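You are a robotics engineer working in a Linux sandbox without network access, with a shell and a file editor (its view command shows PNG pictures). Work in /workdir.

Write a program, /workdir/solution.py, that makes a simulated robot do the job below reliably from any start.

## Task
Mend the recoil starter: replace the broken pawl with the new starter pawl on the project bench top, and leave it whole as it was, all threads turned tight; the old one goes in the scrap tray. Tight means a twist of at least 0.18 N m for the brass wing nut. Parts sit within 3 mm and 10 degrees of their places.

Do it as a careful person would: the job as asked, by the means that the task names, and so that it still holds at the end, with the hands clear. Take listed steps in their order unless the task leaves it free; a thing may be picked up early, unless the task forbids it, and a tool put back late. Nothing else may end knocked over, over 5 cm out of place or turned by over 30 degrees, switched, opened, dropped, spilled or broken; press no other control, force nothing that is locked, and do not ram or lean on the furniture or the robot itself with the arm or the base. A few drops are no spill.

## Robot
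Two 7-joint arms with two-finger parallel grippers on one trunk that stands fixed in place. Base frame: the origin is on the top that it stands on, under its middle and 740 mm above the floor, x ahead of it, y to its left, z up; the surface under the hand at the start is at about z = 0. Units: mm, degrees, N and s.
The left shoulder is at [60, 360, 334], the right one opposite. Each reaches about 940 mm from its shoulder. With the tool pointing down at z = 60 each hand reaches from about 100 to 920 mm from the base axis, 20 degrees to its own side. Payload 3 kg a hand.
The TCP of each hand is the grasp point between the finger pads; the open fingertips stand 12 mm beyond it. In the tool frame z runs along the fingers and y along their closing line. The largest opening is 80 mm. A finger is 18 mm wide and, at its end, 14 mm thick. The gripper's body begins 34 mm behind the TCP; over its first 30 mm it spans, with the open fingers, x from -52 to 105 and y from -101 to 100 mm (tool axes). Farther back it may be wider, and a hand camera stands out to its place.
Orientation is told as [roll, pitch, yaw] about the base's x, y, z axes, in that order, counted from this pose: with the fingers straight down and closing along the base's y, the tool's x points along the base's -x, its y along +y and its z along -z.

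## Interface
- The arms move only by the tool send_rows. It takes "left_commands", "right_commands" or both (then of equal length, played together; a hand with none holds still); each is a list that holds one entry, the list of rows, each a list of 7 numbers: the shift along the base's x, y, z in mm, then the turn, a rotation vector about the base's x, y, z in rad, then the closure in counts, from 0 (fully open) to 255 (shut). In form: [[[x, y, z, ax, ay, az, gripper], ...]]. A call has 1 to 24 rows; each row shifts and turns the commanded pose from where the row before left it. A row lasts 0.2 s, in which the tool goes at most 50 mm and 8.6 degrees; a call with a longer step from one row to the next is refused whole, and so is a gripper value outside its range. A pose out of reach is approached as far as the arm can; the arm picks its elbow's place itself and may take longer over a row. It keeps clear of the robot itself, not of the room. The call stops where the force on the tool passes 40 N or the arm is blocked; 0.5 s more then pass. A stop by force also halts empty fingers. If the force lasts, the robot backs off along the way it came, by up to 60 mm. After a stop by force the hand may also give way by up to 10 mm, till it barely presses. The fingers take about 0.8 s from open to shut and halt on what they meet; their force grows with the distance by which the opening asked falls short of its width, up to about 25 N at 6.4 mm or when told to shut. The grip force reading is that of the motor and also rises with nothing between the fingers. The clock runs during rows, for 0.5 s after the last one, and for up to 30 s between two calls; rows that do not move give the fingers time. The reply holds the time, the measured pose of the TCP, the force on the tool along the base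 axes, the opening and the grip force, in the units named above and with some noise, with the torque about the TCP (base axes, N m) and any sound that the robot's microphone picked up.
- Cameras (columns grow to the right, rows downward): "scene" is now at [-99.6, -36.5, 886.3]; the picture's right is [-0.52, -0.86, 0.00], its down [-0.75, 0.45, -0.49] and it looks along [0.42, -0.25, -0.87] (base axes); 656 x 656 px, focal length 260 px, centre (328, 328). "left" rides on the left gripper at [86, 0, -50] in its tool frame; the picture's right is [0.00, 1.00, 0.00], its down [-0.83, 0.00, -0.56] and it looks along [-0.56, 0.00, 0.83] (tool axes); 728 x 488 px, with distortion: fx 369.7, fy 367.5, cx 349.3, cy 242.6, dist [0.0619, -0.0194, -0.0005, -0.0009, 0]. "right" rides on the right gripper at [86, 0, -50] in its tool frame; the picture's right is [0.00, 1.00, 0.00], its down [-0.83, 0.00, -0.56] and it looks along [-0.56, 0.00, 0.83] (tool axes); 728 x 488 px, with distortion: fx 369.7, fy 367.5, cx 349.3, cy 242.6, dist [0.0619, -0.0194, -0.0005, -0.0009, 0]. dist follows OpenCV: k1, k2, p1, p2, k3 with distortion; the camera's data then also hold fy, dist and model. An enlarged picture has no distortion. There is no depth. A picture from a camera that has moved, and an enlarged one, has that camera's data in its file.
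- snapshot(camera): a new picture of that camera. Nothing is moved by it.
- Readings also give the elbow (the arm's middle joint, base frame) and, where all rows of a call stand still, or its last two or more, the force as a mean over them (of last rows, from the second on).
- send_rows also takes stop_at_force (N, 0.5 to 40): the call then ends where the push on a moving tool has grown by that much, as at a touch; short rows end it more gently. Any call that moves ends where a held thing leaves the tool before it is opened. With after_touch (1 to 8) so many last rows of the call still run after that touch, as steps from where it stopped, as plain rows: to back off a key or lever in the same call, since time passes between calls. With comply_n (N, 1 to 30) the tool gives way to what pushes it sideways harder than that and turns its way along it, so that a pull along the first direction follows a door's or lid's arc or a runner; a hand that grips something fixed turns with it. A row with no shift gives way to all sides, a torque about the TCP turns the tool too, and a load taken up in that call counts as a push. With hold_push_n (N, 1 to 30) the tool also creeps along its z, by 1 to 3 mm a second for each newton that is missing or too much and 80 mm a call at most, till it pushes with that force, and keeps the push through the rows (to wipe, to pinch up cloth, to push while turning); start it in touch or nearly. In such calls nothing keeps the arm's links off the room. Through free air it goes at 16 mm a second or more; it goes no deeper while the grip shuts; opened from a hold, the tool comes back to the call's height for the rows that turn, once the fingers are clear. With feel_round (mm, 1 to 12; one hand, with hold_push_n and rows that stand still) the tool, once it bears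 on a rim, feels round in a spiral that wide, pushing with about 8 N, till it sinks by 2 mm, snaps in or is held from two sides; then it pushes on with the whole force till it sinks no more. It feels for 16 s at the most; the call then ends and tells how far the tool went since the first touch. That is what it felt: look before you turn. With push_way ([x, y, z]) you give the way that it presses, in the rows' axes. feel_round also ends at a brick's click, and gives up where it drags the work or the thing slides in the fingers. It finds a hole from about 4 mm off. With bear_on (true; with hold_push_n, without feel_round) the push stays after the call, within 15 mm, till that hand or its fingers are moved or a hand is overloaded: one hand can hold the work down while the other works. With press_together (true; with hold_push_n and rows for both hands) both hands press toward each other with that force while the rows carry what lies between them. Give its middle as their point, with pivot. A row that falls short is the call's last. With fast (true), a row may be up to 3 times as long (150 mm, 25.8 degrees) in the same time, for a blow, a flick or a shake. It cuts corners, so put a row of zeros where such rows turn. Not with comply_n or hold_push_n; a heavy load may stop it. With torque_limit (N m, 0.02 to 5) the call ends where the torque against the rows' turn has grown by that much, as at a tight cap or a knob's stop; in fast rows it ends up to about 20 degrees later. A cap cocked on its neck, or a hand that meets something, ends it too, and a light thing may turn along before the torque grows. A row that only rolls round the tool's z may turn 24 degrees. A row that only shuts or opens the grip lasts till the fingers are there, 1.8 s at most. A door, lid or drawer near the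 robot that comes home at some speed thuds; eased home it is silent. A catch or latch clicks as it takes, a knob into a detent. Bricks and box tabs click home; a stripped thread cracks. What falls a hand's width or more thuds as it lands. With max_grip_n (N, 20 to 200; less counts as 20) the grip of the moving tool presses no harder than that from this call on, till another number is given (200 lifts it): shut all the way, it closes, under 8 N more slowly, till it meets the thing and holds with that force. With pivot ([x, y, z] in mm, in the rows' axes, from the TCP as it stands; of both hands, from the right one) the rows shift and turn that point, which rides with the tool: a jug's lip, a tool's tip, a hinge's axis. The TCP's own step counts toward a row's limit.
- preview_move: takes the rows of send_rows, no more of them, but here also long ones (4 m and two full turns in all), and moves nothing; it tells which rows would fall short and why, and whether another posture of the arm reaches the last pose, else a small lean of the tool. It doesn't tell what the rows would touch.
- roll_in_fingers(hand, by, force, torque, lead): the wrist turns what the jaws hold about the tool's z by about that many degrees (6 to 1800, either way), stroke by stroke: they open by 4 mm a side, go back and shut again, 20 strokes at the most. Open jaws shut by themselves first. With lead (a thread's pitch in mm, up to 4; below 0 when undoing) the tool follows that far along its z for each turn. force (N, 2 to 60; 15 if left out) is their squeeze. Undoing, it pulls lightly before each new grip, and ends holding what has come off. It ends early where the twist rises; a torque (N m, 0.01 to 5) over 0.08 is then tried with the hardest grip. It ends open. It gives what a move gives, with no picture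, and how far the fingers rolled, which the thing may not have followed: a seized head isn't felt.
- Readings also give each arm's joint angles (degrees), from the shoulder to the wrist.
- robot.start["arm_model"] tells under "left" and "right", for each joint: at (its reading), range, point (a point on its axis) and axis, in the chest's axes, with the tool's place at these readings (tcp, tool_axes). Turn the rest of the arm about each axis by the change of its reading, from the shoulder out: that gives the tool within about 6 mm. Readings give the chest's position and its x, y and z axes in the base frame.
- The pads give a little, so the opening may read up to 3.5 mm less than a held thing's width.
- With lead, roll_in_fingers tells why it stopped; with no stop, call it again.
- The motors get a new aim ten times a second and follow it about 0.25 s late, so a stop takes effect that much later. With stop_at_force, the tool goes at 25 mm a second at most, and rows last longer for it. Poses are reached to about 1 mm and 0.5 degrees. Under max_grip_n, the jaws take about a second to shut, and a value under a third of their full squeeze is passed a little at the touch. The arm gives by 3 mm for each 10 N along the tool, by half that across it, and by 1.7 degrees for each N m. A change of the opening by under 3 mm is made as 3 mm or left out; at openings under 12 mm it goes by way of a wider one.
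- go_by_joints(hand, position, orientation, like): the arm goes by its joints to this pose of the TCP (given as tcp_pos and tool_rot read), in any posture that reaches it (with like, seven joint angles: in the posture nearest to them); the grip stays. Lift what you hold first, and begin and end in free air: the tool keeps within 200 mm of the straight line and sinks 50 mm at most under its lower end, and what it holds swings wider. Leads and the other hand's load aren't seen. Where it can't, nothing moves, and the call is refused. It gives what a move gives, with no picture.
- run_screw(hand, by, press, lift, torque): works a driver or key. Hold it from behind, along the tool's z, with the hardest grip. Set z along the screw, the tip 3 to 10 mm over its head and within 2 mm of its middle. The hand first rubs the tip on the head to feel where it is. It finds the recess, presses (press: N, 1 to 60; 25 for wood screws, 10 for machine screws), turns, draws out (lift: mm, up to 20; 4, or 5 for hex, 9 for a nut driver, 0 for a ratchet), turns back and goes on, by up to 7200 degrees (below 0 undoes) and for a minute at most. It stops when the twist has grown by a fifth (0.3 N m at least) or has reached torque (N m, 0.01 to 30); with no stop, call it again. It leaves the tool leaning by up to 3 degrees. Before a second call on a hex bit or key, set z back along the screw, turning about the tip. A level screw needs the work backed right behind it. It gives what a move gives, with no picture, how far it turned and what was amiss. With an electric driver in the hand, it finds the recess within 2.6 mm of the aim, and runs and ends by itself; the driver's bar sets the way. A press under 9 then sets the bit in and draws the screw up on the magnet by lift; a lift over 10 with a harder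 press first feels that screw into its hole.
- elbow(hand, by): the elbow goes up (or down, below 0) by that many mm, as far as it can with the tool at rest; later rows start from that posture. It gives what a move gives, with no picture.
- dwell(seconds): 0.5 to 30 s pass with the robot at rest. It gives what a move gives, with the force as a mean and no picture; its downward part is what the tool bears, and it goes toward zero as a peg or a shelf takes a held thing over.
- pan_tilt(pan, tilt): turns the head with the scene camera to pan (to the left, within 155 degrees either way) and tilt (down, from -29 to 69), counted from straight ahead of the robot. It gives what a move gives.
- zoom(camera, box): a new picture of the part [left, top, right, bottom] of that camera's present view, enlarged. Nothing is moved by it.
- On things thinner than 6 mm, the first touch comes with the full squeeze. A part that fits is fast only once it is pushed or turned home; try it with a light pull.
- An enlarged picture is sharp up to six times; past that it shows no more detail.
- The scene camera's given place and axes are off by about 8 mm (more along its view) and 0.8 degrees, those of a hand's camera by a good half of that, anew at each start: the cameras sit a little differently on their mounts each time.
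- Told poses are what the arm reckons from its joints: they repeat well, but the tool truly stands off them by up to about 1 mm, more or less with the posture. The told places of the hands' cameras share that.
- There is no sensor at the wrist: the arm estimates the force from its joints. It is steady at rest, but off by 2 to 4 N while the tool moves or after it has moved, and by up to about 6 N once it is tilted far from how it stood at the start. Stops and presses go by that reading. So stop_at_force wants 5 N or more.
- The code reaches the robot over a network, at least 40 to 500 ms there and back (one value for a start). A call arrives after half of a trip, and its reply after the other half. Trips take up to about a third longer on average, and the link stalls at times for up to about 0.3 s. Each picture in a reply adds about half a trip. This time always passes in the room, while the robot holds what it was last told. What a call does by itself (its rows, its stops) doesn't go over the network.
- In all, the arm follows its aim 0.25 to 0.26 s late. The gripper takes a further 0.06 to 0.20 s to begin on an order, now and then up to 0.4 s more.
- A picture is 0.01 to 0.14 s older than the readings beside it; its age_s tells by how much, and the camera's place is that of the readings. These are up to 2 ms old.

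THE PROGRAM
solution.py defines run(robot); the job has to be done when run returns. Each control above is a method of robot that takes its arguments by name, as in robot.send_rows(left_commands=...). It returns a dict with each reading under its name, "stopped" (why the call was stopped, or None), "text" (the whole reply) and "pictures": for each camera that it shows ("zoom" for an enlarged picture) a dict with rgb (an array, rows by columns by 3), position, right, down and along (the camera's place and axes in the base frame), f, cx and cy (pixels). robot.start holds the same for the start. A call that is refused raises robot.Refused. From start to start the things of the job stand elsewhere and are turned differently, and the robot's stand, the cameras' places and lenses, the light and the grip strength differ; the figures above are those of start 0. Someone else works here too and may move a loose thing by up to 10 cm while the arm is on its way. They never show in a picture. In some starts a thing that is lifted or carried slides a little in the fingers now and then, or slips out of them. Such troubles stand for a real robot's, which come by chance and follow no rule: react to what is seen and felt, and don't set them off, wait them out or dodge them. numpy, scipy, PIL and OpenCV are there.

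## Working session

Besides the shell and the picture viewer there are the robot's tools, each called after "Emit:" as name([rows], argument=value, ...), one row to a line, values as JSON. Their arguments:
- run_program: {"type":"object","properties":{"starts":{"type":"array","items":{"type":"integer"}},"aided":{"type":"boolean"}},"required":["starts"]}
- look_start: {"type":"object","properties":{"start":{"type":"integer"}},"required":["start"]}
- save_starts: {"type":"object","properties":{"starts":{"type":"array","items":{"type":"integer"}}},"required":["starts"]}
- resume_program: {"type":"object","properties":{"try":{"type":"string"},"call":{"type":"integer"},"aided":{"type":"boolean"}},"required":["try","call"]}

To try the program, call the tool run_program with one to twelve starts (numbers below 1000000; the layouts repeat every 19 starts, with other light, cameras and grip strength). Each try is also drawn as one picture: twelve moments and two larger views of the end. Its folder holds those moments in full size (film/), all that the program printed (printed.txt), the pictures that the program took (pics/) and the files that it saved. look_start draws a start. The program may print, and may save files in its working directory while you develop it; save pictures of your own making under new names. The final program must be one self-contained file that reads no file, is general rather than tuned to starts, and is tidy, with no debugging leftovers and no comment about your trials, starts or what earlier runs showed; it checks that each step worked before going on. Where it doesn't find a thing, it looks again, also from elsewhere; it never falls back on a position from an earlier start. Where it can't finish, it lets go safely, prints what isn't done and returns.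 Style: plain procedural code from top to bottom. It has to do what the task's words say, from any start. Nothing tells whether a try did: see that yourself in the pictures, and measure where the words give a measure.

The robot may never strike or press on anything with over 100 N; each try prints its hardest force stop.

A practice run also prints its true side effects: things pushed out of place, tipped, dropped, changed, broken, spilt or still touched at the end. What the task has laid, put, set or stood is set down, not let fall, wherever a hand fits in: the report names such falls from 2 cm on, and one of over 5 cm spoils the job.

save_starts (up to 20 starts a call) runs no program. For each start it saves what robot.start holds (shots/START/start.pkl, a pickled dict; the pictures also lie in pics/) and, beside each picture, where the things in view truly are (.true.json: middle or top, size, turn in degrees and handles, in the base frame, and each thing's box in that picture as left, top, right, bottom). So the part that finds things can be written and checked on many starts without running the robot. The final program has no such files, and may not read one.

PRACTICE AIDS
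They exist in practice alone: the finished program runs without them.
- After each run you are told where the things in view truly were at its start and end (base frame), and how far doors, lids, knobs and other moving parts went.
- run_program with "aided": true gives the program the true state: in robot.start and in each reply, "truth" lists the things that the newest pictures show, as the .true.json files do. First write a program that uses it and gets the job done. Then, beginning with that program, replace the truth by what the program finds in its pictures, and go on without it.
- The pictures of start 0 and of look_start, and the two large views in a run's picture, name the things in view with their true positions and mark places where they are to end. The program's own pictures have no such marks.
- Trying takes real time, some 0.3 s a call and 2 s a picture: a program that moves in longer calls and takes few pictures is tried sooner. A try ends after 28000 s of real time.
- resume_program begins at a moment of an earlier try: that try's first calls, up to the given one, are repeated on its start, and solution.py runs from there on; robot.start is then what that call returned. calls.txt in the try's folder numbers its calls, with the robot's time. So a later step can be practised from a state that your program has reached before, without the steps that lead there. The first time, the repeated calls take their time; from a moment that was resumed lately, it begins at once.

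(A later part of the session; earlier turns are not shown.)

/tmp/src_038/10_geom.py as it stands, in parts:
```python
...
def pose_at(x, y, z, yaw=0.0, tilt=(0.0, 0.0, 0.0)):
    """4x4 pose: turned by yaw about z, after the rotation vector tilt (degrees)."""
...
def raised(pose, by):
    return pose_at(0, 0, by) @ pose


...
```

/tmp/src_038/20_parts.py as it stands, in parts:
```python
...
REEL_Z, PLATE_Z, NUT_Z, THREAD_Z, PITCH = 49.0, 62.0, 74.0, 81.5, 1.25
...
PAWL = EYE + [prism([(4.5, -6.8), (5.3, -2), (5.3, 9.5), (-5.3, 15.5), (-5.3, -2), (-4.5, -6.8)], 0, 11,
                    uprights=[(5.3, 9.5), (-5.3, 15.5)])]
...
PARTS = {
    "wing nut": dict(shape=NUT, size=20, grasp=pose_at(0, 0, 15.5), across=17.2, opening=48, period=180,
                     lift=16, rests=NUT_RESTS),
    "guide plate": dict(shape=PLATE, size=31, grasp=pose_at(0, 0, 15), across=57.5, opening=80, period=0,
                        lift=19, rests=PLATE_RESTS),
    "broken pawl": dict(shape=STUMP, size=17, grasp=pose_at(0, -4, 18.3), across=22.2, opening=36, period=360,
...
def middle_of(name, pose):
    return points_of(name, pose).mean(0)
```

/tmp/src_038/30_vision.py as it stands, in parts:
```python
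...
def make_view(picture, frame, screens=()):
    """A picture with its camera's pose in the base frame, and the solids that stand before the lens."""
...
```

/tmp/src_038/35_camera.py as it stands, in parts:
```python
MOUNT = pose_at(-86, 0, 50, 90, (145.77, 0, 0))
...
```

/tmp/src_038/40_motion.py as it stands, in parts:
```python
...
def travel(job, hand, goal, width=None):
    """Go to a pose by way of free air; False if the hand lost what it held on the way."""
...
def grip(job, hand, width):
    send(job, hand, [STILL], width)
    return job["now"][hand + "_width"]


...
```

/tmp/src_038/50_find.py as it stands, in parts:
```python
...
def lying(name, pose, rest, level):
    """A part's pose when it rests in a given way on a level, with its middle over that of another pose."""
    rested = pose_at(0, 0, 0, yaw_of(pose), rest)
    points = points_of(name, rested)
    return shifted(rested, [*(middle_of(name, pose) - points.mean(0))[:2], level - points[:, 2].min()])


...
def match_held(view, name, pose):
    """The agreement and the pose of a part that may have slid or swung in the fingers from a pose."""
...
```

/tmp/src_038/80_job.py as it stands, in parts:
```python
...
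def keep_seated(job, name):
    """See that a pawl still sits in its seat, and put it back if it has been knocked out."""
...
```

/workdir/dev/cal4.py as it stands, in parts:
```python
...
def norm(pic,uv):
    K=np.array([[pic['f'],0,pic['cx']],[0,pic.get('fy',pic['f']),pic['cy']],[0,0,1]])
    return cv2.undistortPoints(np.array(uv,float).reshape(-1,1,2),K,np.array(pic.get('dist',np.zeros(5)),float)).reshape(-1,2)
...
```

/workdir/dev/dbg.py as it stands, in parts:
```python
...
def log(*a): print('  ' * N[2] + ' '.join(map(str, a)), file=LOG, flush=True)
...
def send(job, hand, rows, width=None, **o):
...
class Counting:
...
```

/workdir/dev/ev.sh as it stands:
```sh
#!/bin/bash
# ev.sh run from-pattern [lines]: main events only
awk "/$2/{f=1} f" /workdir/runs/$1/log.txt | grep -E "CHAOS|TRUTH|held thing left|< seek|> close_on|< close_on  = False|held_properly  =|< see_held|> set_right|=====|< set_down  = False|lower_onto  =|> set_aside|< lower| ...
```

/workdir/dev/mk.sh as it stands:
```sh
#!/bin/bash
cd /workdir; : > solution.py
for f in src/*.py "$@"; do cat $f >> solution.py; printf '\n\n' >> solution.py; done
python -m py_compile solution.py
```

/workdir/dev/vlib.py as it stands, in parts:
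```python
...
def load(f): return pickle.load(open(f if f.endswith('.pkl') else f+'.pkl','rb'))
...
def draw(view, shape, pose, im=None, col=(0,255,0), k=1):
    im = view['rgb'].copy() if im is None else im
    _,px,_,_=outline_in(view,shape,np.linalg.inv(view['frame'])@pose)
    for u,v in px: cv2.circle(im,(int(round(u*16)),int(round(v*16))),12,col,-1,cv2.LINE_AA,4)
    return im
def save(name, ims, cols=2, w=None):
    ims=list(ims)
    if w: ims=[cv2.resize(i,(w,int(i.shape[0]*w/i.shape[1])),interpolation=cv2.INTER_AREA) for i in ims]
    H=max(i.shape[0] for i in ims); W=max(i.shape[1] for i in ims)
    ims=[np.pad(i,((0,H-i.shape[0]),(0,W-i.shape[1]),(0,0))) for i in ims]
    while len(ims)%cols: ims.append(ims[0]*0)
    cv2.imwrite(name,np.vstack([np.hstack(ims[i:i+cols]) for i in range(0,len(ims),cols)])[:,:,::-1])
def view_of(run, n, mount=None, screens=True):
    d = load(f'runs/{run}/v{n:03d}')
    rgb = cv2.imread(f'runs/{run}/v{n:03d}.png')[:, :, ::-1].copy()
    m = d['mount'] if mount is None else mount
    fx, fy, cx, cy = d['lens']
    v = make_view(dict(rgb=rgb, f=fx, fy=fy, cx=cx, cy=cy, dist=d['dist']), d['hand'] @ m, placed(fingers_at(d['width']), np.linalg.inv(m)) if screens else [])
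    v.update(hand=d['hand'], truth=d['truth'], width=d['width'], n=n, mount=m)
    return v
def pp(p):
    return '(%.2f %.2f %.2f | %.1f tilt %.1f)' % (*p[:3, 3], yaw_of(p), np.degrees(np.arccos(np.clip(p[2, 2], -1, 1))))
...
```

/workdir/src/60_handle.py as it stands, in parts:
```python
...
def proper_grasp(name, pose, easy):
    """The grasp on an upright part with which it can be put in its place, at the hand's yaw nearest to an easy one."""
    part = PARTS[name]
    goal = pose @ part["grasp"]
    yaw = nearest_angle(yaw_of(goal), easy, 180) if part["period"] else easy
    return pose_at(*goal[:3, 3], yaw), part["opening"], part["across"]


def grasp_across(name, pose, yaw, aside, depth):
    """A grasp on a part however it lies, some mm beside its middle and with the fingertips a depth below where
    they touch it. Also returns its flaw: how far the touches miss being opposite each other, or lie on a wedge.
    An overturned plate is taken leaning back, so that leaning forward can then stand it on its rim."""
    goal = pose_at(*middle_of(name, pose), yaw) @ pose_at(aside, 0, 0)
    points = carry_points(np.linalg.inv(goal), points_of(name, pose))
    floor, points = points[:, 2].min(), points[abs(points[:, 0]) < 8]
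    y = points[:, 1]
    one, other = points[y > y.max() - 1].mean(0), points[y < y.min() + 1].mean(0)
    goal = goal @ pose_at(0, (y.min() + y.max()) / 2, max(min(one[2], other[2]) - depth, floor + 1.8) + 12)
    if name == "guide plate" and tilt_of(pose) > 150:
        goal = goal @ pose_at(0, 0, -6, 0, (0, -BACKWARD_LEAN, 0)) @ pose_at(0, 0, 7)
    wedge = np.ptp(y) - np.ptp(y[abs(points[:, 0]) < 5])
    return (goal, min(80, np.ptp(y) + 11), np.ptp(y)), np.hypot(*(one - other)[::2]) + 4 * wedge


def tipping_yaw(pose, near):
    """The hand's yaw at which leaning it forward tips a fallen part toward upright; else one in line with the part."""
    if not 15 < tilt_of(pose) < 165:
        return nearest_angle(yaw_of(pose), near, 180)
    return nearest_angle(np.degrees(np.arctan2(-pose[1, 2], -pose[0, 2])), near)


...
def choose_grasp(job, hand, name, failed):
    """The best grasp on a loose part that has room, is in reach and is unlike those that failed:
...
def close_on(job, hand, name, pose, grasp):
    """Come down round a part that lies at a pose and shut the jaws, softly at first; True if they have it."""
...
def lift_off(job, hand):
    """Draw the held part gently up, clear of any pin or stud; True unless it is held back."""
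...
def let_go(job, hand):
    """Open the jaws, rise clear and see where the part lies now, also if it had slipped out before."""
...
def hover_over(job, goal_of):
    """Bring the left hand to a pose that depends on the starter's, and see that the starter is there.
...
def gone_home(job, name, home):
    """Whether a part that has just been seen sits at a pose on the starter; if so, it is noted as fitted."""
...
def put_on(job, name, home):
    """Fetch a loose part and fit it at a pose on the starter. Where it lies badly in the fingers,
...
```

```bash
cd /workdir && cat > /tmp/t_grasp.py <<'E'
exec(open('dev/vlib.py').read())
in_reach=lambda *a: True
st=pickle.load(open('runs/038_start8/state_swap_the_pawl.pkl','rb'))
job=dict(st); job['at']={}
for name in 'new pawl','wing nut','broken pawl','guide plate':
    for rest in PARTS[name]['rests'][1:]:
        out=[]
        for yaw in (-20,40,160):
            pose=lying(name,pose_at(260,30,0,yaw),rest,0); job['at']={name:pose}
            g=choose_grasp(job,'left',name,[])
            h=np.linalg.inv(g[0])@pose
            out.append('%s w%.0f tip%.0f'%(np.round(middle_of(name,h),1),g[2],tipping_yaw(h,0)))
        print(name,rest,' | '.join(out))
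E
python /tmp/t_grasp.py > /tmp/g0; sed -i 's/y\[abs(points\[:, 0\]) < 5\]/y[abs(points[:, 0]) < 5.7]/' src/60_handle.py; python /tmp/t_grasp.py > /tmp/g1; cat /tmp/g0; echo; diff /tmp/g0 /tmp/g1 | grep '^>'
```

```text
new pawl (0, 90, 0) [ 6.   0.8 -8. ] w31 tip0 | [ 6.   0.8 -8. ] w31 tip0 | [ 6.   0.8 -8. ] w31 tip0
new pawl (0, -90, 0) [ 6.  -0.8 -8.6] w31 tip0 | [ 0.  -0.4 -8.6] w11 tip90 | [ 6.  -0.8 -8.6] w31 tip-0
new pawl (0, 180, 0) [ 0.  -0.8 -8.7] w31 tip0 | [-0.   0.8 -8.7] w31 tip-0 | [ 0.  -0.8 -8.7] w31 tip0
wing nut (90, 0, 0) [-0.   3.  -5.2] w11 tip-90 | [-0.   3.  -5.2] w11 tip-90 | [ 0.   0.  -5.2] w37 tip0
wing nut (88, 17, -17) [ 0.   2.8 -5.1] w11 tip-90 | [ 0.   2.8 -5.1] w11 tip-90 | [-0.   0.  -5.1] w36 tip0
wing nut (88, -17, 17) [ 0.  -2.8 -5.1] w11 tip90 | [ 0.   2.8 -5.1] w11 tip-90 | [ 0.   0.  -5.1] w36 tip0
wing nut (133, 0, 0) [-0.  -2.1 -5.9] w20 tip110 | [-0.   2.1 -5.9] w20 tip-110 | [-0.  -0.  -5.9] w37 tip0
wing nut (180, 0, 0) [-0.   0.  -8.1] w17 tip0 | [ 0.   0.  -8.1] w17 tip0 | [ 0.   0.  -8.1] w17 tip-0
broken pawl (0, 90, 0) [-0.   0.3 -8.2] w11 tip-90 | [-0.   0.3 -8.2] w11 tip-90 | [ 0.  -0.3 -8.2] w11 tip90
broken pawl (0, -90, 0) [-0.  -0.3 -8.4] w11 tip90 | [-0.  -0.3 -8.4] w11 tip90 | [ 0.   0.3 -8.4] w11 tip-90
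broken pawl (0, 180, 0) [-0.   0.1 -8.6] w11 tip-90 | [-0.   0.1 -8.6] w11 tip-90 | [-0.  -0.1 -8.6] w11 tip-90
broken pawl (-90, 0, 0) [-0.  -0.3 -5.3] w11 tip90 | [ 0.  -0.3 -5.3] w11 tip90 | [ 0.   0.3 -5.3] w11 tip-90
guide plate (20, 0, 0) [-0.  -0.  -6.1] w58 tip-180 | [ 0.  -0.  -6.1] w58 tip-180 | [ 0.   0.  -6.1] w58 tip0
guide plate (40, 0, 0) [-0.  -0.  -5.9] w58 tip-180 | [-0.  -0.  -5.9] w58 tip-180 | [-0.   0.  -5.9] w58 tip0
guide plate (60, 0, 0) [ 0.  -0.  -5.6] w58 tip-180 | [ 0.  -0.  -5.6] w58 tip-180 | [-0.   0.  -5.6] w58 tip0
guide plate (90, 0, 0) [ 0.  -0.3 -5. ] w12 tip-90 | [ 0.  -0.3 -5. ] w12 tip-90 | [-0.  0. -5.] w58 tip0
guide plate (130, 0, 0) [ 0.  -0.  -4.2] w58 tip-180 | [-0.  -0.  -4.2] w58 tip-180 | [-0.   0.  -4.2] w58 tip0
guide plate (155, 0, 0) [ 0.6 -0.  -5.7] w59 tip-62 | [ 0.7 -0.  -5.4] w59 tip-17 | [ 0.8  0.  -5.1] w58 tip0
guide plate (180, 0, 0) [-1.  -0.  -9.2] w58 tip0 | [-1.  -0.  -9.2] w58 tip-0 | [-1.  -0.  -9.2] w58 tip0

> new pawl (0, 90, 0) [-0.   0.8 -8. ] w31 tip0 | [-0.   0.8 -8. ] w31 tip0 | [-0.   0.8 -8. ] w31 tip0
> new pawl (0, -90, 0) [-0.  -0.8 -8.6] w31 tip0 | [ 0.  -0.4 -8.6] w11 tip90 | [-0.  -0.8 -8.6] w31 tip-0
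> new pawl (0, 180, 0) [ 0.  -0.8 -8.7] w31 tip0 | [-0.   0.8 -8.7] w31 tip-0 | [-0.   0.8 -8.7] w31 tip0
> broken pawl (-90, 0, 0) [-0.  -0.1 -3.3] w11 tip0 | [-0.  -0.1 -3.3] w11 tip0 | [ 0.   0.1 -3.3] w11 tip-180
```

```bash
cd /workdir && cat > dev/t_pawl.py <<'E'
import random, zlib
def run(robot):
    rng = random.Random(zlib.crc32(robot.start['pictures']['scene']['rgb'].tobytes()))
    robot = Counting(robot)
    job = {"robot": robot, "now": robot.start, "starter": np.eye(4), "tray": None, "board": None, "twists": [],
           "mount": {"left": MOUNT, "right": MOUNT}, "width": {"left": 80, "right": 80},
           "lens": {hand: make_view(robot.start["pictures"][hand], MOUNT) for hand in ("left", "right")},
           "held": {"left": None, "right": None}, "at": {},
           "on": {"guide plate": pose_at(0, 0, PLATE_Z), "wing nut": pose_at(0, 0, NUT_Z)}}
    name = "new pawl"
    try:
        for step in find_the_things, open_the_starter, swap_the_pawl: step(job)
        seat = job["on"][name]
        for k in range(4):
            log('===== drop', k)
            grip(job, "left", 44)
            g = lambda s: proper_grasp(name, s @ job["on"][name], -85)
            hover_over(job, lambda s: raised(g(s)[0], 48))
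            assert close_on(job, "left", name, job["starter"] @ job["on"][name], g(job["starter"])) and lift_off(job, "left")
            way = (job["board"] - job["starter"])[:2, 3]; way /= np.linalg.norm(way)
            r = rng.choice([rng.uniform(10, 60), rng.uniform(80, 190), rng.uniform(80, 190)])
            goal = pose_at(*(job["starter"][:2, 3] + r * way), 122 if r < 80 else 88, rng.uniform(-150, -30))
            if travel(job, "left", goal):
                log('CHAOS r %.0f' % r)
                send(job, "left", [[0, 0, 0, 0.1 * rng.uniform(-1, 1), 0.1 * rng.uniform(-1, 1), 0]])
                grip(job, "left", 40); grip(job, "left", 0)
            let_go(job, "left")
            if not gone_home(job, name, seat): put_on(job, name, seat)
            keep_seated(job, "sound pawl")
            print('drop', k, 'ok', end='; ')
    except Unfinished as e: print('Stopped', e)
E
dev/mk.sh dev/dbg.py dev/t_pawl.py
```

```text
(no output)
```

Emit:
run_program(starts=[18,8,12,3,5,14], aided=true)

```text
start 18: the program ran to its end; ended at 2954 s after 1268 calls; force stops 0; side effects: none; picture: runs/040_start18/film.png
truly, at the start (base frame, mm): recoil starter middle [285.0, -326.0, 44.0], turned -34.0 degrees; guide plate middle [267.0, -314.0, 68.0], turned -34.0 degrees; scrap tray inside top [476.0, -466.0, 4.0], turned -39.0 degrees; leaflet middle [668.0, -167.0, 133.0], turned -56.0 degrees; scrap tray middle [476.0, -466.0, 15.0], turned -39.0 degrees
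truly, at the end (base frame, mm): recoil starter middle [298.0, -325.0, 44.0], turned -32.0 degrees; starter pawl middle [253.0, -296.0, 55.0], turned 148.0 degrees; guide plate middle [220.0, -39.0, 6.0], turned -32.0 degrees; starter pawl middle [305.0, -306.0, 55.0], turned -42.0 degrees; brass wing nut middle [278.0, -95.0, 9.0], turned -84.0 degrees; scrap tray inside top [476.0, -466.0, 4.0], turned -39.0 degrees; scrap tray middle [476.0, -466.0, 15.0], turned -39.0 degrees; parts board middle [164.0, -98.0, 6.0], turned -49.0 degrees; leaflet middle [668.0, -167.0, 133.0], turned -56.0 degrees
drop 0 ok; drop 1 ok; Stopped the new pawl can't be picked up

start 8: the program ran to its end; ended at 3578 s after 1569 calls; force stops 0; side effects: none; picture: runs/040_start8/film.png
truly, at the start (base frame, mm): recoil starter middle [383.0, -215.0, 44.0], turned -28.0 degrees; starter pawl middle [336.0, -190.0, 55.0], turned 152.0 degrees; guide plate middle [363.0, -205.0, 68.0], turned -28.0 degrees; starter pawl middle [174.0, -113.0, 18.0], turned -36.0 degrees; brass wing nut middle [363.0, -205.0, 83.0], turned -28.0 degrees; broken pawl middle [389.0, -223.0, 55.0], turned -28.0 degrees; scrap tray inside top [492.0, -447.0, 4.0], turned -35.0 degrees; scrap tray middle [492.0, -447.0, 15.0], turned -35.0 degrees; leaflet middle [636.0, -121.0, 133.0], turned -42.0 degrees; parts board middle [171.0, -118.0, 6.0], turned -36.0 degrees
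truly, at the end (base frame, mm): recoil starter middle [383.0, -215.0, 44.0], turned -28.0 degrees; guide plate middle [200.0, -10.0, 6.0], turned -32.0 degrees; starter pawl middle [250.0, 39.0, 6.0], turned -10.0 degrees; brass wing nut middle [272.0, -66.0, 9.0], turned -84.0 degrees; broken pawl middle [280.0, 18.0, 6.0], turned -91.0 degrees; scrap tray inside top [492.0, -447.0, 4.0], turned -35.0 degrees; parts board middle [172.0, -132.0, 6.0], turned -36.0 degrees; leaflet middle [636.0, -121.0, 133.0], turned -42.0 degrees
Stopped the new pawl won't go on

start 12: the program ran to its end; ended at 1836 s after 784 calls; force stops 1, the hardest at 40 N; side effects: none; picture: runs/040_start12/film.png
truly, at the start (base frame, mm): recoil starter middle [367.0, -232.0, 44.0], turned -48.0 degrees; starter pawl middle [332.0, -192.0, 55.0], turned 132.0 degrees; guide plate middle [353.0, -215.0, 68.0], turned -48.0 degrees; starter pawl middle [141.0, -123.0, 18.0], turned -61.0 degrees; brass wing nut middle [353.0, -215.0, 83.0], turned -48.0 degrees; broken pawl middle [370.0, -241.0, 55.0], turned -48.0 degrees; scrap tray inside top [496.0, -465.0, 4.0], turned -28.0 degrees; scrap tray middle [496.0, -465.0, 15.0], turned -28.0 degrees; leaflet middle [654.0, -137.0, 133.0], turned -38.0 degrees; parts board middle [136.0, -126.0, 6.0], turned -61.0 degrees
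truly, at the end (base frame, mm): recoil starter middle [367.0, -232.0, 44.0], turned -48.0 degrees; starter pawl middle [332.0, -192.0, 55.0], turned 128.0 degrees; guide plate middle [199.0, -30.0, 6.0], turned -49.0 degrees; starter pawl middle [373.0, -239.0, 55.0], turned -51.0 degrees; brass wing nut middle [279.0, -51.0, 9.0], turned -86.0 degrees; scrap tray inside top [496.0, -465.0, 4.0], turned -28.0 degrees; parts board middle [132.0, -130.0, 6.0], turned -66.0 degrees; leaflet middle [654.0, -137.0, 133.0], turned -38.0 degrees; scrap tray middle [496.0, -465.0, 15.0], turned -28.0 degrees
drop 0 ok; drop 1 ok; drop 2 ok; drop 3 ok;

start 3: the program ran to its end; ended at 3295 s after 1305 calls; force stops 2, the hardest at 40 N; side effects: none; picture: runs/040_start3/film.png
truly, at the start (base frame, mm): recoil starter middle [295.0, -317.0, 44.0], turned -68.0 degrees; starter pawl middle [275.0, -268.0, 55.0], turned 112.0 degrees; guide plate middle [287.0, -297.0, 68.0], turned -68.0 degrees; starter pawl middle [146.0, -118.0, 18.0], turned -43.0 degrees; brass wing nut middle [287.0, -297.0, 83.0], turned -68.0 degrees; scrap tray inside top [516.0, -455.0, 4.0], turned -41.0 degrees; leaflet middle [694.0, -171.0, 133.0], turned -40.0 degrees; scrap tray middle [516.0, -455.0, 15.0], turned -41.0 degrees
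truly, at the end (base frame, mm): recoil starter middle [295.0, -317.0, 44.0], turned -68.0 degrees; starter pawl middle [275.0, -268.0, 55.0], turned 112.0 degrees; guide plate middle [220.0, -41.0, 6.0], turned -69.0 degrees; starter pawl middle [298.0, -325.0, 55.0], turned -70.0 degrees; brass wing nut middle [280.0, -101.0, 9.0], turned -85.0 degrees; scrap tray inside top [516.0, -455.0, 4.0], turned -41.0 degrees; parts board middle [142.0, -128.0, 6.0], turned -42.0 degrees; scrap tray middle [516.0, -455.0, 15.0], turned -41.0 degrees; leaflet middle [694.0, -171.0, 133.0], turned -40.0 degrees
drop 0 ok; drop 1 ok; drop 2 ok; drop 3 ok;

start 5: the program ran to its end; ended at 1131 s after 579 calls; force stops 1, the hardest at 40 N; side effects: none; picture: runs/040_start5/film.png
truly, at the start (base frame, mm): recoil starter middle [347.0, -327.0, 44.0], turned -72.0 degrees; starter pawl middle [331.0, -276.0, 55.0], turned 108.0 degrees; guide plate middle [340.0, -306.0, 68.0], turned -72.0 degrees; starter pawl middle [205.0, -129.0, 18.0], turned -45.0 degrees; brass wing nut middle [340.0, -306.0, 83.0], turned -72.0 degrees; broken pawl middle [346.0, -337.0, 55.0], turned -72.0 degrees; scrap tray inside top [547.0, -489.0, 4.0], turned -14.0 degrees; leaflet middle [720.0, -208.0, 133.0], turned -43.0 degrees; scrap tray middle [547.0, -489.0, 15.0], turned -14.0 degrees
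truly, at the end (base frame, mm): recoil starter middle [346.0, -327.0, 44.0], turned -72.0 degrees; starter pawl middle [331.0, -277.0, 55.0], turned 107.0 degrees; guide plate middle [200.0, -19.0, 6.0], turned -72.0 degrees; starter pawl middle [349.0, -336.0, 55.0], turned -71.0 degrees; brass wing nut middle [280.0, -51.0, 9.0], turned -85.0 degrees; scrap tray inside top [547.0, -489.0, 4.0], turned -14.0 degrees; parts board middle [201.0, -134.0, 6.0], turned -45.0 degrees; scrap tray middle [547.0, -489.0, 15.0], turned -14.0 degrees; leaflet middle [720.0, -208.0, 133.0], turned -43.0 degrees
drop 0 ok; drop 1 ok; drop 2 ok; drop 3 ok;

start 14: the program ran to its end; ended at 2463 s after 1115 calls; force stops 0; side effects: none; picture: runs/040_start14/film.png
truly, at the start (base frame, mm): recoil starter middle [328.0, -277.0, 44.0], turned -2.0 degrees; starter pawl middle [275.0, -275.0, 55.0], turned 178.0 degrees; guide plate middle [306.0, -276.0, 68.0], turned -2.0 degrees; starter pawl middle [174.0, -99.0, 18.0], turned -42.0 degrees; brass wing nut middle [306.0, -276.0, 83.0], turned -2.0 degrees; broken pawl middle [337.0, -281.0, 55.0], turned -2.0 degrees; scrap tray inside top [500.0, -437.0, 4.0], turned -41.0 degrees; leaflet middle [641.0, -154.0, 133.0], turned -31.0 degrees; scrap tray middle [500.0, -437.0, 15.0], turned -41.0 degrees
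truly, at the end (base frame, mm): recoil starter middle [328.0, -277.0, 44.0], turned -2.0 degrees; starter pawl middle [275.0, -275.0, 55.0], turned 178.0 degrees; guide plate middle [240.0, -10.0, 6.0], turned -3.0 degrees; starter pawl middle [169.0, -103.0, 18.0], turned -20.0 degrees; brass wing nut middle [280.0, -81.0, 9.0], turned 94.0 degrees; broken pawl middle [280.0, 59.0, 6.0], turned -90.0 degrees; scrap tray inside top [500.0, -437.0, 4.0], turned -41.0 degrees; parts board middle [169.0, -107.0, 6.0], turned -42.0 degrees; blue painting t-shirt middle [-181.0, 71.0, 44.0], its own corners (two of the hem, then the upper outer ends) [[-253.0, 132.0, 3.0], [-160.0, 77.0, 2.0], [-329.0, 37.0, 12.0], [-187.0, 162.0, 1.0]], the middle of its top edge [-125.0, -29.0, 4.0], 12% lying open
Stopped the new pawl won't go on
```

```bash
cd /workdir; dev/ev.sh 040_start14 "> put_on new pawl" 90 | cut -c1-150
```

```text
< see_part = True (174.2 -99.4 11.5|-41.8 t1.5)
> close_on new pawl (174.2 -99.4 11.5|-41.8 t1.5) [(173 -98.1 26.6|-30.1 t0) 44 30.80]
< lower 26.55 = -0.65 
TRUTH starter pawl [174 -99 31] -42 0
< see_held = True (1.8 -0.1 -14.7|-10.6 t1.3)
< held_properly = True 
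TRUTH starter pawl [275 -274 55] 178 0
TRUTH starter pawl [336 -277 96] -4 1
TRUTH starter pawl [336 -278 72] -4 1
< see_held = True (1.8 -0 -14.8|-10 t1.5)
< held_properly = True 
TRUTH starter pawl [275 -274 55] 178 0
TRUTH starter pawl [336 -278 69] -5 0
TRUTH starter pawl [336 -278 63] -5 0
TRUTH starter pawl [275 -274 55] 178 0
< lower 62.43 = 9.67 
TRUTH starter pawl [336 -278 76] -5 0
TRUTH starter pawl [336 -278 96] -4 0
TRUTH starter pawl [275 -274 55] 178 0
TRUTH starter pawl [336 -277 72] -5 1
< see_held = True (2 0 -14.8|-9.6 t1.4)
< held_properly = True 
TRUTH starter pawl [335 -278 69] -4 0
TRUTH starter pawl [275 -274 55] 178 0
TRUTH starter pawl [336 -278 63] -4 0
< lower 62.13 = 10.07 
TRUTH starter pawl [335 -278 77] -5 0
TRUTH starter pawl [275 -274 55] 178 0
TRUTH starter pawl [336 -278 96] -5 0
TRUTH starter pawl [336 -277 72] -5 0
< see_held = True (2.1 -0 -14.8|-10.2 t1)
< held_properly = True 
TRUTH starter pawl [275 -274 55] 178 0
TRUTH starter pawl [336 -279 68] -5 0
TRUTH starter pawl [336 -278 64] -4 0
TRUTH starter pawl [275 -274 55] 178 0
< lower 62.17 = 9.63 
TRUTH starter pawl [336 -279 76] -4 0
< lower_onto = False 
> set_right 
> set_aside 
TRUTH starter pawl [169 -104 31] -97 0
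TRUTH starter pawl [275 -274 55] 178 0
TRUTH starter pawl [169 -105 18] -97 0
< lower 24.03 = 1.87 
< see_part = True (169.5 -105.2 11.1|-97.2 t1.2)
< see_part = True (169.3 -105 11.3|-97.8 t1.2)
> close_on new pawl (169.3 -105 11.3|-97.8 t1.2) [(169.4 -103.2 26.4|-86.1 t0) 44 30.80]
< lower 26.38 = -0.08 
TRUTH starter pawl [169 -105 31] -98 1
< see_held = True (3.2 -0 -14.9|-9.5 t1.5)
< held_properly = True 
TRUTH starter pawl [275 -274 55] 178 0
TRUTH starter pawl [335 -278 96] -5 0
TRUTH starter pawl [335 -278 72] -5 0
< see_held = True (2.8 0.1 -14.8|-9.4 t1.7)
< held_properly = True 
TRUTH starter pawl [275 -274 55] 178 0
TRUTH starter pawl [336 -277 68] -5 0
TRUTH starter pawl [335 -279 65] -6 1
TRUTH starter pawl [275 -274 55] 178 0
< lower 62.30 = 10.90 
TRUTH starter pawl [334 -279 78] -6 1
TRUTH starter pawl [335 -278 96] -7 1
TRUTH starter pawl [275 -274 55] 178 0
TRUTH starter pawl [335 -277 72] -7 1
< see_held = True (2.4 0.8 -14.9|-15.9 t2.4)
< held_properly = True 
TRUTH starter pawl [336 -280 69] 0 1
TRUTH starter pawl [275 -274 55] 178 0
TRUTH starter pawl [336 -279 64] 0 1
< lower 62.33 = 10.07 
TRUTH starter pawl [336 -279 77] 0 1
TRUTH starter pawl [275 -275 55] 178 0
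TRUTH starter pawl [336 -279 96] 0 1
TRUTH starter pawl [335 -279 73] 1 1
< see_held = True (2.2 -0.2 -14.8|-12.3 t0.3)
< held_properly = True 
TRUTH starter pawl [275 -275 55] 178 0
TRUTH starter pawl [336 -278 68] -3 1
TRUTH starter pawl [337 -278 55] -3 1
< lower 62.17 = 1.13 
< lower_onto = True 
TRUTH starter pawl [275 -275 55] 178 0
< see_part = True (337.1 -277.4 48.5|-5 t0.1)
< see_part = True (275.1 -274.7 49.2|177.9 t0)
< see_part = True (336.4 -277.3 49.1|-3.4 t0)
===== drop 0
> close_on new pawl (336.8 -277.3 48.8|-3.5 t0) [(334.7 -277.2 63.8|-171.8 t0) 44 30.80]
< lower 63.77 = -0.67 
```

```bash
cd /workdir && dev/ev.sh 040_start8 "> put_on new pawl" 130 | grep -v "match_both\|\[336 -190" | cut -c1-150
```

```text
< see_part = True (173.6 -112.3 12.8|-34.8 t1.5)
> close_on new pawl (173.6 -112.3 12.8|-34.8 t1.5) [(172.2 -111.2 27.8|-23.1 t0) 44 30.80]
< lower 27.82 = -0.22 
TRUTH starter pawl [174 -112 32] -36 0
< see_held = True (2.8 -0.1 -16|-11.7 t1.1)
< held_properly = True 
TRUTH starter pawl [390 -220 95] -28 0
TRUTH starter pawl [390 -219 72] -28 0
< see_held = True (3.2 -0.1 -16.1|-12.3 t0.5)
< held_properly = True 
TRUTH starter pawl [390 -220 68] -28 1
TRUTH starter pawl [390 -220 63] -28 1
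TRUTH starter pawl [390 -219 55] -28 1
< lower 63.53 = 1.27 
< lower_onto = True 
< see_part = True (391.1 -219.6 48.4|-26.6 t0.8)
< see_part = True (335.8 -190.2 49.1|152.6 t0)
< see_part = True (390.1 -218.9 49.2|-27.9 t0)
===== drop 0
> close_on new pawl (390.6 -219.3 48.8|-27.8 t0) [(388.7 -218.3 63.8|-16.1 t0) 44 30.80]
< lower 63.82 = -0.22 
TRUTH starter pawl [390 -219 68] -28 0
TRUTH starter pawl [229 -145 78] -110 1
CHAOS r 147
TRUTH starter pawl [228 -144 79] -110 5
TRUTH starter pawl [249 -176 5] -149 90
< seek = None (246.6 -171.1 6.8|132.1 t94.9)
< see_part = True (245.9 -170.9 6.8|131.5 t94.9)
> close_on new pawl (245.9 -170.9 6.8|131.5 t94.9) [(248.7 -175.8 15.8|-40 t0) 43.69 32.69]
< lower 15.84 = 0.06 
TRUTH starter pawl [249 -176 19] -149 90
< see_held = True (-3.3 1.7 -11.4|54.2 t88.9)
< held_properly = False 
> set_right 
> set_aside -200.00
TRUTH starter pawl [169 -118 32] 67 90
TRUTH starter pawl [170 -119 18] 66 90
TRUTH starter pawl [170 -119 17] 60 90
< lower 26.39 = 1.41 
TRUTH starter pawl [170 -119 17] 50 90
< seek = None (174 -122.4 17.6|-80.8 t90.1)
< see_part = True (173.5 -122 17.5|-80.9 t90.1)
> close_on new pawl (173.5 -122 17.5|-80.9 t90.1) [(169 -118.3 25.8|-39.8 t0) 41.99 30.99]
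< lower 25.80 = -0.60 
TRUTH starter pawl [170 -119 32] 51 90
< see_held = True (7.8 -0.1 -8.3|46.1 t91.3)
< held_properly = False 
> set_right 
> set_aside 
TRUTH starter pawl [250 39 79] -4 90
TRUTH starter pawl [250 46 28] 94 34
TRUTH starter pawl [251 46 14] 94 34
TRUTH brass wing nut [271 -53 13] -84 48
TRUTH brass wing nut [271 -55 13] -84 44
< lower 15.51 = 2.59 
TRUTH starter pawl [251 33 6] 100 0
TRUTH brass wing nut [272 -57 13] -84 41
TRUTH brass wing nut [272 -66 9] -84 0
< seek = None (251 33.2 0.8|100.2 t1.3)
< see_part = True (251.7 33.2 0.9|100.4 t1.3)
> close_on new pawl (251.7 33.2 0.9|100.4 t1.3) [(252.5 33.4 14.5|-169.6 t0) 21.89 10.89]
< lower 14.52 = -0.62 
TRUTH starter pawl [252 33 18] 100 0
< see_held = True (-0.3 0.2 -13.2|-89.2 t0.8)
< held_properly = False 
> set_right 
> set_aside 
send#260 l 17 [220.7 -24.9 55.5] [-0.2 -0.2 -137.1] row 7 (left hand): the held thing the tool
TRUTH starter pawl [248 -22 6] -79 90
< seek = None (243 -24.1 6.2|-55 t90.2)
< set_down = False 
< see_part = True (243.7 -23.5 6.3|-56 t90.2)
> close_on new pawl (243.7 -23.5 6.3|-56 t90.2) [(243.6 -23.5 14.6|-169.2 t0) 41.94 30.94]
< lower 14.56 = 1.44 
TRUTH starter pawl [248 -23 6] -83 90
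TRUTH starter pawl [249 -24 6] -78 90
< close_on = False 
< seek = None (244.3 -27.4 6.3|64.5 t90.2)
< see_part = True (245.3 -27.3 6.3|64 t90.2)
> close_on new pawl (245.3 -27.3 6.3|64 t90.2) [(250.8 -26.3 14.5|-9.6 t0) 43.79 32.79]
< lower 14.50 = -0.20 
TRUTH starter pawl [250 -27 6] -101 89
TRUTH starter pawl [250 -28 6] -79 90
< close_on = False 
< seek = None (272.5 -65.1 1.6|-84 t0.9)
< seek = None (200.4 -10 0.9|-28 t0.7)
< seek = None (284.9 18.3 0.9|-90.4 t0.5)
< seek = None (244.1 -29.3 6.8|-56.8 t90.7)
< see_part = True (244.2 -29.1 6.5|-56.3 t90.7)
> close_on new pawl (244.2 -29.1 6.5|-56.3 t90.7) [(250.5 -33.3 14.4|-79.5 t0) 22.14 11.14]
< lower 14.41 = -0.51 
TRUTH starter pawl [249 -28 19] -82 90
TRUTH starter pawl [170 -112 29] -108 90
TRUTH starter pawl [171 -112 18] -108 90
< lower 22.20 = 3.90 
TRUTH starter pawl [171 -113 18] -85 90
< seek = None (165.2 -114 18|-74.1 t90.3)
< see_part = True (166.1 -113.6 18|-75.7 t90.3)
> close_on new pawl (166.1 -113.6 18|-75.7 t90.3) [(171.9 -113.2 26.1|-176.7 t0) 41.86 30.86]
< lower 26.11 = -0.21 
send#369 l 1 [171.8 -112.9 30.3] [0.4 0 -176.3] row 1 (left hand): the held thing the tool
TRUTH starter pawl [172 -123 17] -85 90
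TRUTH parts board [171 -124 6] -36 0
< close_on = False 
< seek = None (166.8 -122.9 18.2|-55.1 t90.3)
```

```bash
cd /workdir && for f in runs/0[34]*_start*/log.txt; do python - $f <<'P'
import sys,re
L=open(sys.argv[1]).read().split('\n')
out=[]
for i,l in enumerate(L):
    if '> lower_onto' in l:
        d=len(l)-len(l.lstrip())
        j=i+1
        while j<len(L) and len(L[j])-len(L[j].lstrip())>d: j+=1
        seg=L[i:j]
        z=float(re.search(r'\(\S+ \S+ (\S+)\|',l).group(1))
        k={49:'p',62:'G',81:'N',82:'N'}[int(z)]
        g=[float(s.split('=')[1]) for s in seg if '< lower left' in s]
        if g: out.append(k+''.join('+' if x<3 else '-' for x in g))
if any('-' in o for o in out): print(sys.argv[1][5:-8],' '.join(out))
else: print(sys.argv[1][5:-8],'ok%d'%len(out),end=' | ')
P
done
```

```text
030_start9 ok0 | 033_start0 ok0 | 033_start1 ok1 | 033_start10 ok0 | 033_start12 ok3 | 033_start14 p-- p+ G+ N+
033_start16 ok3 | 033_start3 p+ G+ N-+
033_start6 ok3 | 034_start0 ok3 | 034_start1 p+ G+ N-+
034_start10 ok0 | 034_start16 ok3 | 035_start38 ok3 | 035_start39 ok3 | 035_start40 ok3 | 035_start41 ok3 | 035_start42 ok3 | 035_start43 ok3 | 035_start44 ok3 | 035_start45 ok3 | 035_start46 ok3 | 035_start47 ok3 | 035_start48 ok3 | 035_start49 ok3 | 036_start47 ok2 | 037_start10 ok3 | 037_start13 ok3 | 037_start15 ok0 | 037_start17 ok3 | 037_start18 ok0 | 037_start2 ok3 | 037_start4 ok3 | 037_start5 ok3 | 037_start7 ok3 | 037_start9 ok2 | 038_start11 ok3 | 038_start12 ok3 | 038_start15 ok3 | 038_start18 ok0 | 038_start3 ok3 | 038_start6 p+ G--- G+ N+
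038_start8 ok0 | 038_start9 ok3 | 039_start8 ok0 | 040_start12 ok5 | 040_start14 p--- p--+
040_start18 p-+ p--- p--- p--- p--- p--+ p+
040_start3 p+ p-+ p+ p+ p+
040_start5 ok5 | 040_start8 ok1 | 
```

```bash
cd /workdir && awk '/> put_on new pawl/{f=1} f' runs/040_start14/log.txt | sed -n 22,62p | sed -E 's/^ +//' | cut -c1-200; grep -n "calibrate " runs/040_start14/log.txt runs/033_start14/log.txt runs/040_start18/log.txt | cut -c1-400 | sed -E 's/\[v.*=/=/'
```

```text
< lift_off  = True 
> held_properly 
> see_held left
look v38 left (173.1 -98.4 39.7|-30.0 t0.3)
< match_held v38 new pawl (174.2 -99.5 25.3|-41.8 t1.5) = [0.60 (174.7 -99.4 25.0|-40.6 t1.1)] 
< see_held  = True (1.8 -0.1 -14.7|-10.6 t1.3)
< held_properly  = True 
> lower_onto (31.0 0.0 49.0|0.0 t0.0)
send#156 l 14 t 369.3 [335.1, -277.1, 104.9] [-0.3, 0.1, 7.9] F [0.6, -0.7, -0.4] Tz 0.0 w 30.7 q3 -25.9 el [103.9, 85.9, 506.0] 
TRUTH starter pawl [275.0, -274.0, 55.0] 178.0 0
TRUTH starter pawl [336.0, -277.0, 96.0] -4.0 1
> see_starter 
look v39 left (335.1 -277.1 104.9|7.9 t0.3)
< locate v39 RIM (306.0 -275.8 -0.1|-2.5 t0.0) 14 0 = [0.96 (305.8 -276.4 0.2|-2.5 t0.0)] 
< locate v39 HOUSING (305.8 -276.4 0.2|-2.5 t0.0) 2 8 = [0.94 (305.7 -276.4 0.2|-2.5 t0.0)] 
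refine [v39] shape (305.7 -276.4 0.2|-2.5 t0.0) -> 0.80 (305.8 -276.3 0.2|-2.5 t0.0)
< see_starter  = v39 (305.8 -276.3 0.2|-2.5 t0.0)
send#158 l 2 t 371.1 [335.2, -278.0, 80.7] [0.4, 0.2, 7.9] F [-0.8, 0.3, 1.9] Tz 0.1 w 30.7 q3 -26.4 el [104.3, 75.9, 489.8] 
TRUTH starter pawl [336.0, -278.0, 72.0] -4.0 1
> held_properly 
> see_held left
look v40 left (335.2 -278.0 80.7|7.9 t0.4)
< match_held v40 new pawl (336.9 -277.7 66.0|-2.6 t1.7) = [0.57 (336.9 -277.7 65.9|-2.1 t1.9)] 
< see_held  = True (1.8 -0.0 -14.8|-10.0 t1.5)
< held_properly  = True 
send#160 l 5 t 373.4 [334.9, -278.1, 76.9] [0.1, -0.2, 7.4] F [0.2, 0.1, 2.0] Tz 0.19 w 30.7 q3 -26.2 el [103.1, 75.9, 489.1] 
TRUTH starter pawl [275.0, -274.0, 55.0] 178.0 0
TRUTH starter pawl [336.0, -278.0, 69.0] -5.0 0
send#161 l 12 t 375.8 [335.4, -277.7, 71.9] [0.1, -0.2, 7.4] F [0.2, 0.2, 2.4] Tz 0.2 w 30.7 q3 -25.9 el [104.1, 74.1, 486.0] !! stopped in row 8 (left hand): the force on the tool changed by as much 
TRUTH starter pawl [336.0, -278.0, 63.0] -5.0 0
send#162 l 8 t 377.4 [335.3, -277.7, 72.0] [0.1, -0.2, 7.4] F [0.2, 0.5, 2.2] Tz 0.22 w 30.7 q3 -25.8 el [103.9, 74.9, 486.0] !! stopped in row 4 (left hand): the force on the tool changed by as much 
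TRUTH starter pawl [275.0, -274.0, 55.0] 178.0 0
send#163 l 8 t 379.0 [335.3, -277.7, 72.1] [0.1, -0.2, 7.4] F [0.2, 0.2, 2.1] Tz 0.16 w 30.7 q3 -25.8 el [105.0, 75.0, 486.0] !! stopped in row 4 (left hand): the force on the tool changed by as much 
< lower left 62.43 = 9.67 
send#164 l 2 t 380.1 [334.7, -278.2, 84.9] [0.1, -0.2, 7.4] F [0.4, 0.1, -1.3] Tz -0.06 w 30.7 q3 -26.2 el [102.9, 78.2, 493.1] 
TRUTH starter pawl [336.0, -278.0, 76.0] -5.0 0
send#165 l 5 t 381.9 [334.7, -278.0, 104.9] [-0.1, -0.2, 7.4] F [0.6, 0.7, -0.2] Tz -0.01 w 30.7 q3 -26.4 el [102.9, 85.1, 504.0] 
TRUTH starter pawl [336.0, -278.0, 96.0] -4.0 0
> see_starter 
look v41 left (334.7 -278.0 104.9|7.4 t0.2)
< locate v41 RIM (305.8 -276.3 0.2|-2.5 t0.0) 14 0 = [0.96 (305.8 -276.1 -0.2|-2.5 t0.0)] 
runs/040_start14/log.txt:27:  < calibrate = [0.79 (-80.4 1.7 42.9|89.9 t145.9) (500.8 -437.3 0.0|-41.9 t0.0)] 
runs/040_start14/log.txt:58:  < calibrate = [0.86 (-85.2 1.1 40.4|90.4 t146.0) (306.2 -276.0 0.0|-2.5 t0.0)] 
runs/033_start14/log.txt:28:  < calibrate = [0.79 (-81.6 1.9 41.2|90.2 t145.3) (500.7 -437.3 0.0|-41.7 t0.0)] 
runs/033_start14/log.txt:59:  < calibrate = [0.86 (-85.4 1.3 40.2|90.3 t145.9) (306.2 -275.8 0.0|-2.6 t0.0)] 
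runs/040_start18/log.txt:24:  < calibrate = [0.81 (-86.9 0.8 46.2|90.4 t145.7) (475.6 -465.6 0.0|-39.1 t0.0)] 
runs/040_start18/log.txt:58:  < calibrate = [0.85 (-79.0 1.0 47.8|90.1 t146.1) (267.7 -314.0 0.0|-33.8 t0.0)] 
```

```bash
cd /workdir && cat > /tmp/t1.py <<'E'
exec(open('dev/vlib.py').read())
ims=[]
for n in (38,40):
    v=view_of('040_start14',n); d=load(f'runs/040_start14/v{n:03d}')
    held=pose_at(1.8,0,-14.8,-10)
    pose=v['hand']@held
    s,p=match_held(v,'new pawl',pose)
    print(s,pp(np.linalg.inv(v['hand'])@p))
    ims+= [v['rgb'], draw(v,PAWL,p)]
save('/tmp/o.png',ims,2)
E
python /tmp/t1.py
```

```text
0.5659770241787613 (2.39 0.06 -14.99 | -8.4 tilt 1.6)
0.5344687151665172 (1.69 0.01 -14.69 | -9.7 tilt 1.6)
```

View /tmp/o.png

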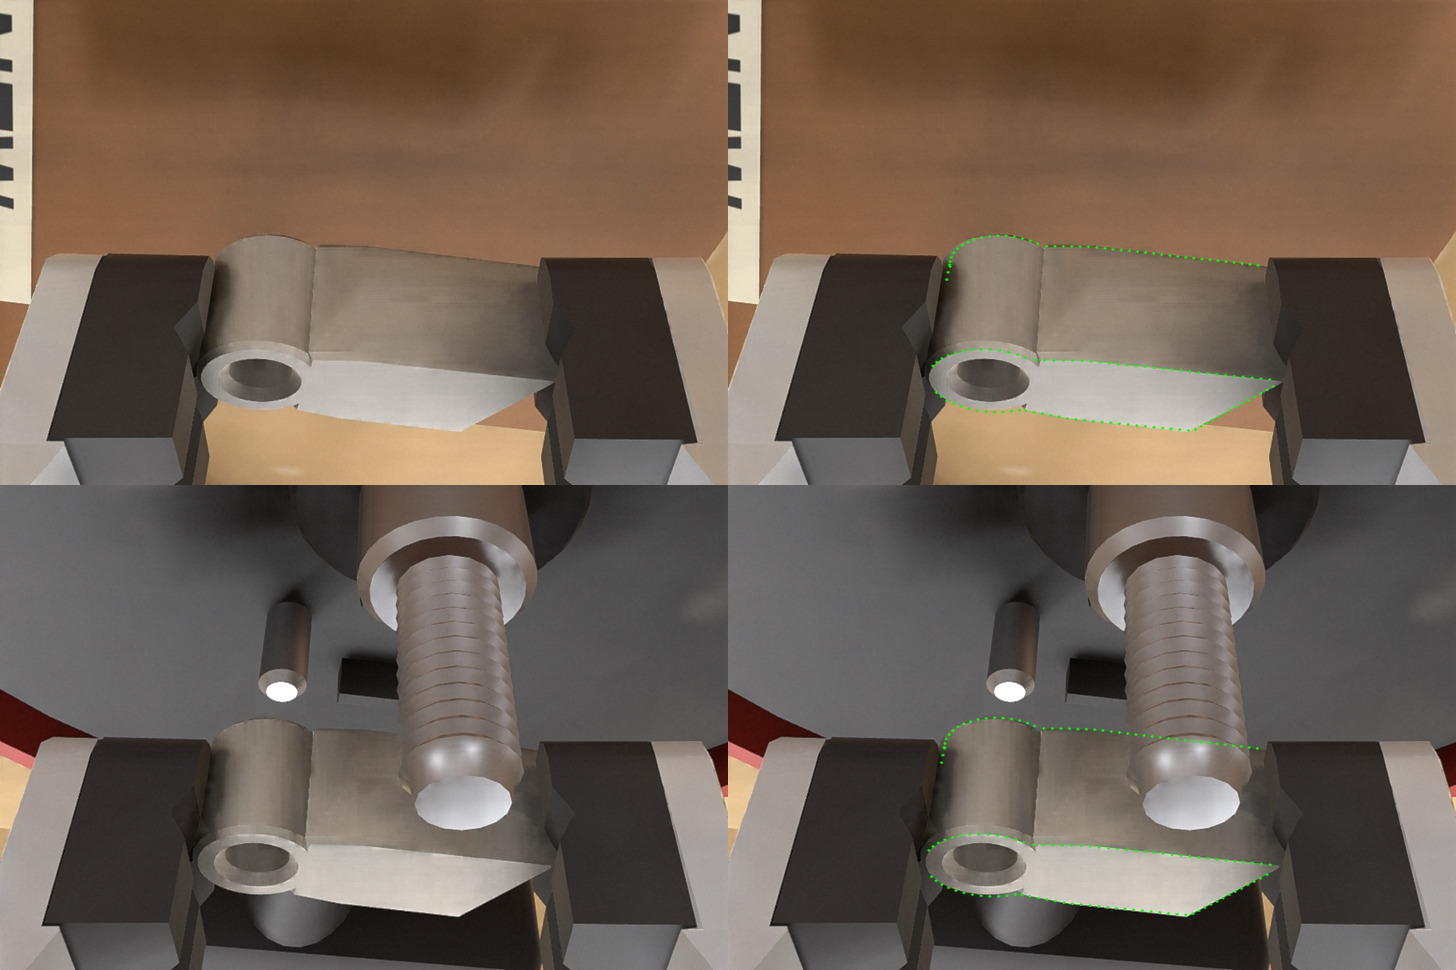

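```bash
cd /workdir && dev/ev.sh 040_start18 "> put_on new pawl" 330 | grep -v "match_both\|\[25[34] -29\|held_properly" | cut -c1-130 | awk 'NR<60 || NR>215' | head -120
```

```text
< see_part = True (146.4 -118.8 12.6|-52.4 t0.6)
> close_on new pawl (146.4 -118.8 12.6|-52.4 t0.6) [(145.3 -117.2 27.7|-40.7 t0) 44 30.80]
< lower 27.67 = 1.23 
TRUTH starter pawl [147 -119 31] -53 1
< see_held = True (3.3 -0.3 -17.3|-13.3 t1.3)
TRUTH starter pawl [306 -330 96] -32 0
TRUTH starter pawl [306 -330 72] -32 1
< see_held = True (3.5 -0.2 -17.5|-13.1 t1.1)
TRUTH starter pawl [305 -329 68] -32 0
TRUTH starter pawl [305 -330 63] -32 0
< lower 65.12 = 9.28 
TRUTH starter pawl [305 -329 76] -34 1
TRUTH starter pawl [305 -330 96] -34 1
TRUTH starter pawl [305 -329 72] -34 1
< see_held = True (3 -0.1 -17.7|-15.2 t1.1)
TRUTH starter pawl [304 -330 68] -33 1
TRUTH starter pawl [305 -330 55] -32 1
< lower 65.21 = 0.79 
< lower_onto = True 
< see_part = True (307.1 -329.6 48.4|-32.1 t1)
< see_part = True (253.8 -296.3 49.2|148.1 t0)
< see_part = True (305.9 -329.2 49.1|-32 t0)
===== drop 0
> close_on new pawl (306.5 -329.5 49.1|-31.9 t0) [(304.7 -328.4 64.1|-20.2 t0) 44 30.80]
< lower 64.06 = 1.34 
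TRUTH starter pawl [306 -329 68] -32 0
TRUTH starter pawl [266 -298 111] -148 0
CHAOS r 20
TRUTH starter pawl [266 -299 111] -148 3
TRUTH starter pawl [264 -295 65] 148 89
< seek = None (268 -291 65.9|149.7 t88.7)
< see_part = True (267.3 -290.5 65.7|149.9 t88.7)
> close_on new pawl (267.3 -290.5 65.7|149.9 t88.7) [(263.3 -294.3 74.1|-39.3 t0) 22.29 11.29]
< lower 74.12 = -0.22 
TRUTH starter pawl [264 -295 65] 145 89
TRUTH starter pawl [263 -295 79] 145 89
< see_held = True (1.1 5.4 -8.9|-175.8 t89.3)
> set_right 
> set_aside -189.31
TRUTH starter pawl [141 -121 31] -5 89
TRUTH starter pawl [141 -121 19] -6 89
< lower 24.56 = 3.34 
TRUTH starter pawl [142 -122 17] -10 90
< seek = None (140.4 -127.4 17.8|158 t88.9)
< see_part = True (140.6 -126.9 17.7|152.3 t88.9)
> close_on new pawl (140.6 -126.9 17.7|152.3 t88.9) [(142.4 -121.3 25.1|-105.6 t0) 41.40 30.40]
< lower 25.13 = -0.33 
TRUTH starter pawl [142 -122 18] 126 90
TRUTH starter pawl [142 -123 18] 139 90
TRUTH starter pawl [142 -122 31] 155 90
< see_held = True (7.2 -0.4 -8.4|-140 t87.2)
> set_right 
> set_aside 
TRUTH starter pawl [279 -21 79] 155 89
TRUTH starter pawl [279 -15 27] 96 34
TRUTH starter pawl [280 -15 23] 96 34
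TRUTH brass wing nut [279 -97 11] -85 10
TRUTH brass wing nut [279 -97 10] -85 4
TRUTH brass wing nut [279 -97 9] -85 1
TRUTH starter pawl [160 -201 5] 82 90
< close_on = False 
< seek = None (166.1 -201.7 6.7|19.2 t90.2)
< see_part = True (166.1 -201.1 6.5|19.4 t90.2)
> close_on new pawl (166.1 -201.1 6.5|19.4 t90.2) [(160.1 -205.9 14.8|-85.3 t0) 24.91 13.91]
< lower 14.75 = -0.95 
TRUTH starter pawl [160 -202 5] 97 90
< close_on = False 
< seek = None (278.9 -95.2 1.5|-84.8 t0.9)
< seek = None (220.5 -39.6 1|-32.2 t0.8)
< seek = None (285.5 21.5 -0.3|-91 t2.2)
< seek = None (165.7 -201.1 7|-1.4 t90.1)
< see_part = True (165.3 -200.3 6.6|-1.2 t90.1)
> close_on new pawl (165.3 -200.3 6.6|-1.2 t90.1) [(159.7 -200 14.8|-75.2 t0) 24.88 13.88]
< lower 14.84 = -0.54 
TRUTH starter pawl [159 -201 5] 105 90
TRUTH starter pawl [160 -201 19] 106 90
TRUTH starter pawl [141 -123 29] 101 90
TRUTH starter pawl [141 -123 17] 101 90
< lower 22.26 = 4.14 
TRUTH starter pawl [141 -123 17] 95 90
< seek = None (147.5 -123.2 18.7|-75.8 t90)
< see_part = True (146.3 -122.7 18.4|-75.8 t90)
> close_on new pawl (146.3 -122.7 18.4|-75.8 t90) [(140.5 -123.2 26.6|4.7 t0) 41.99 30.99]
< lower 26.65 = 1.35 
TRUTH starter pawl [141 -123 31] 95 90
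```

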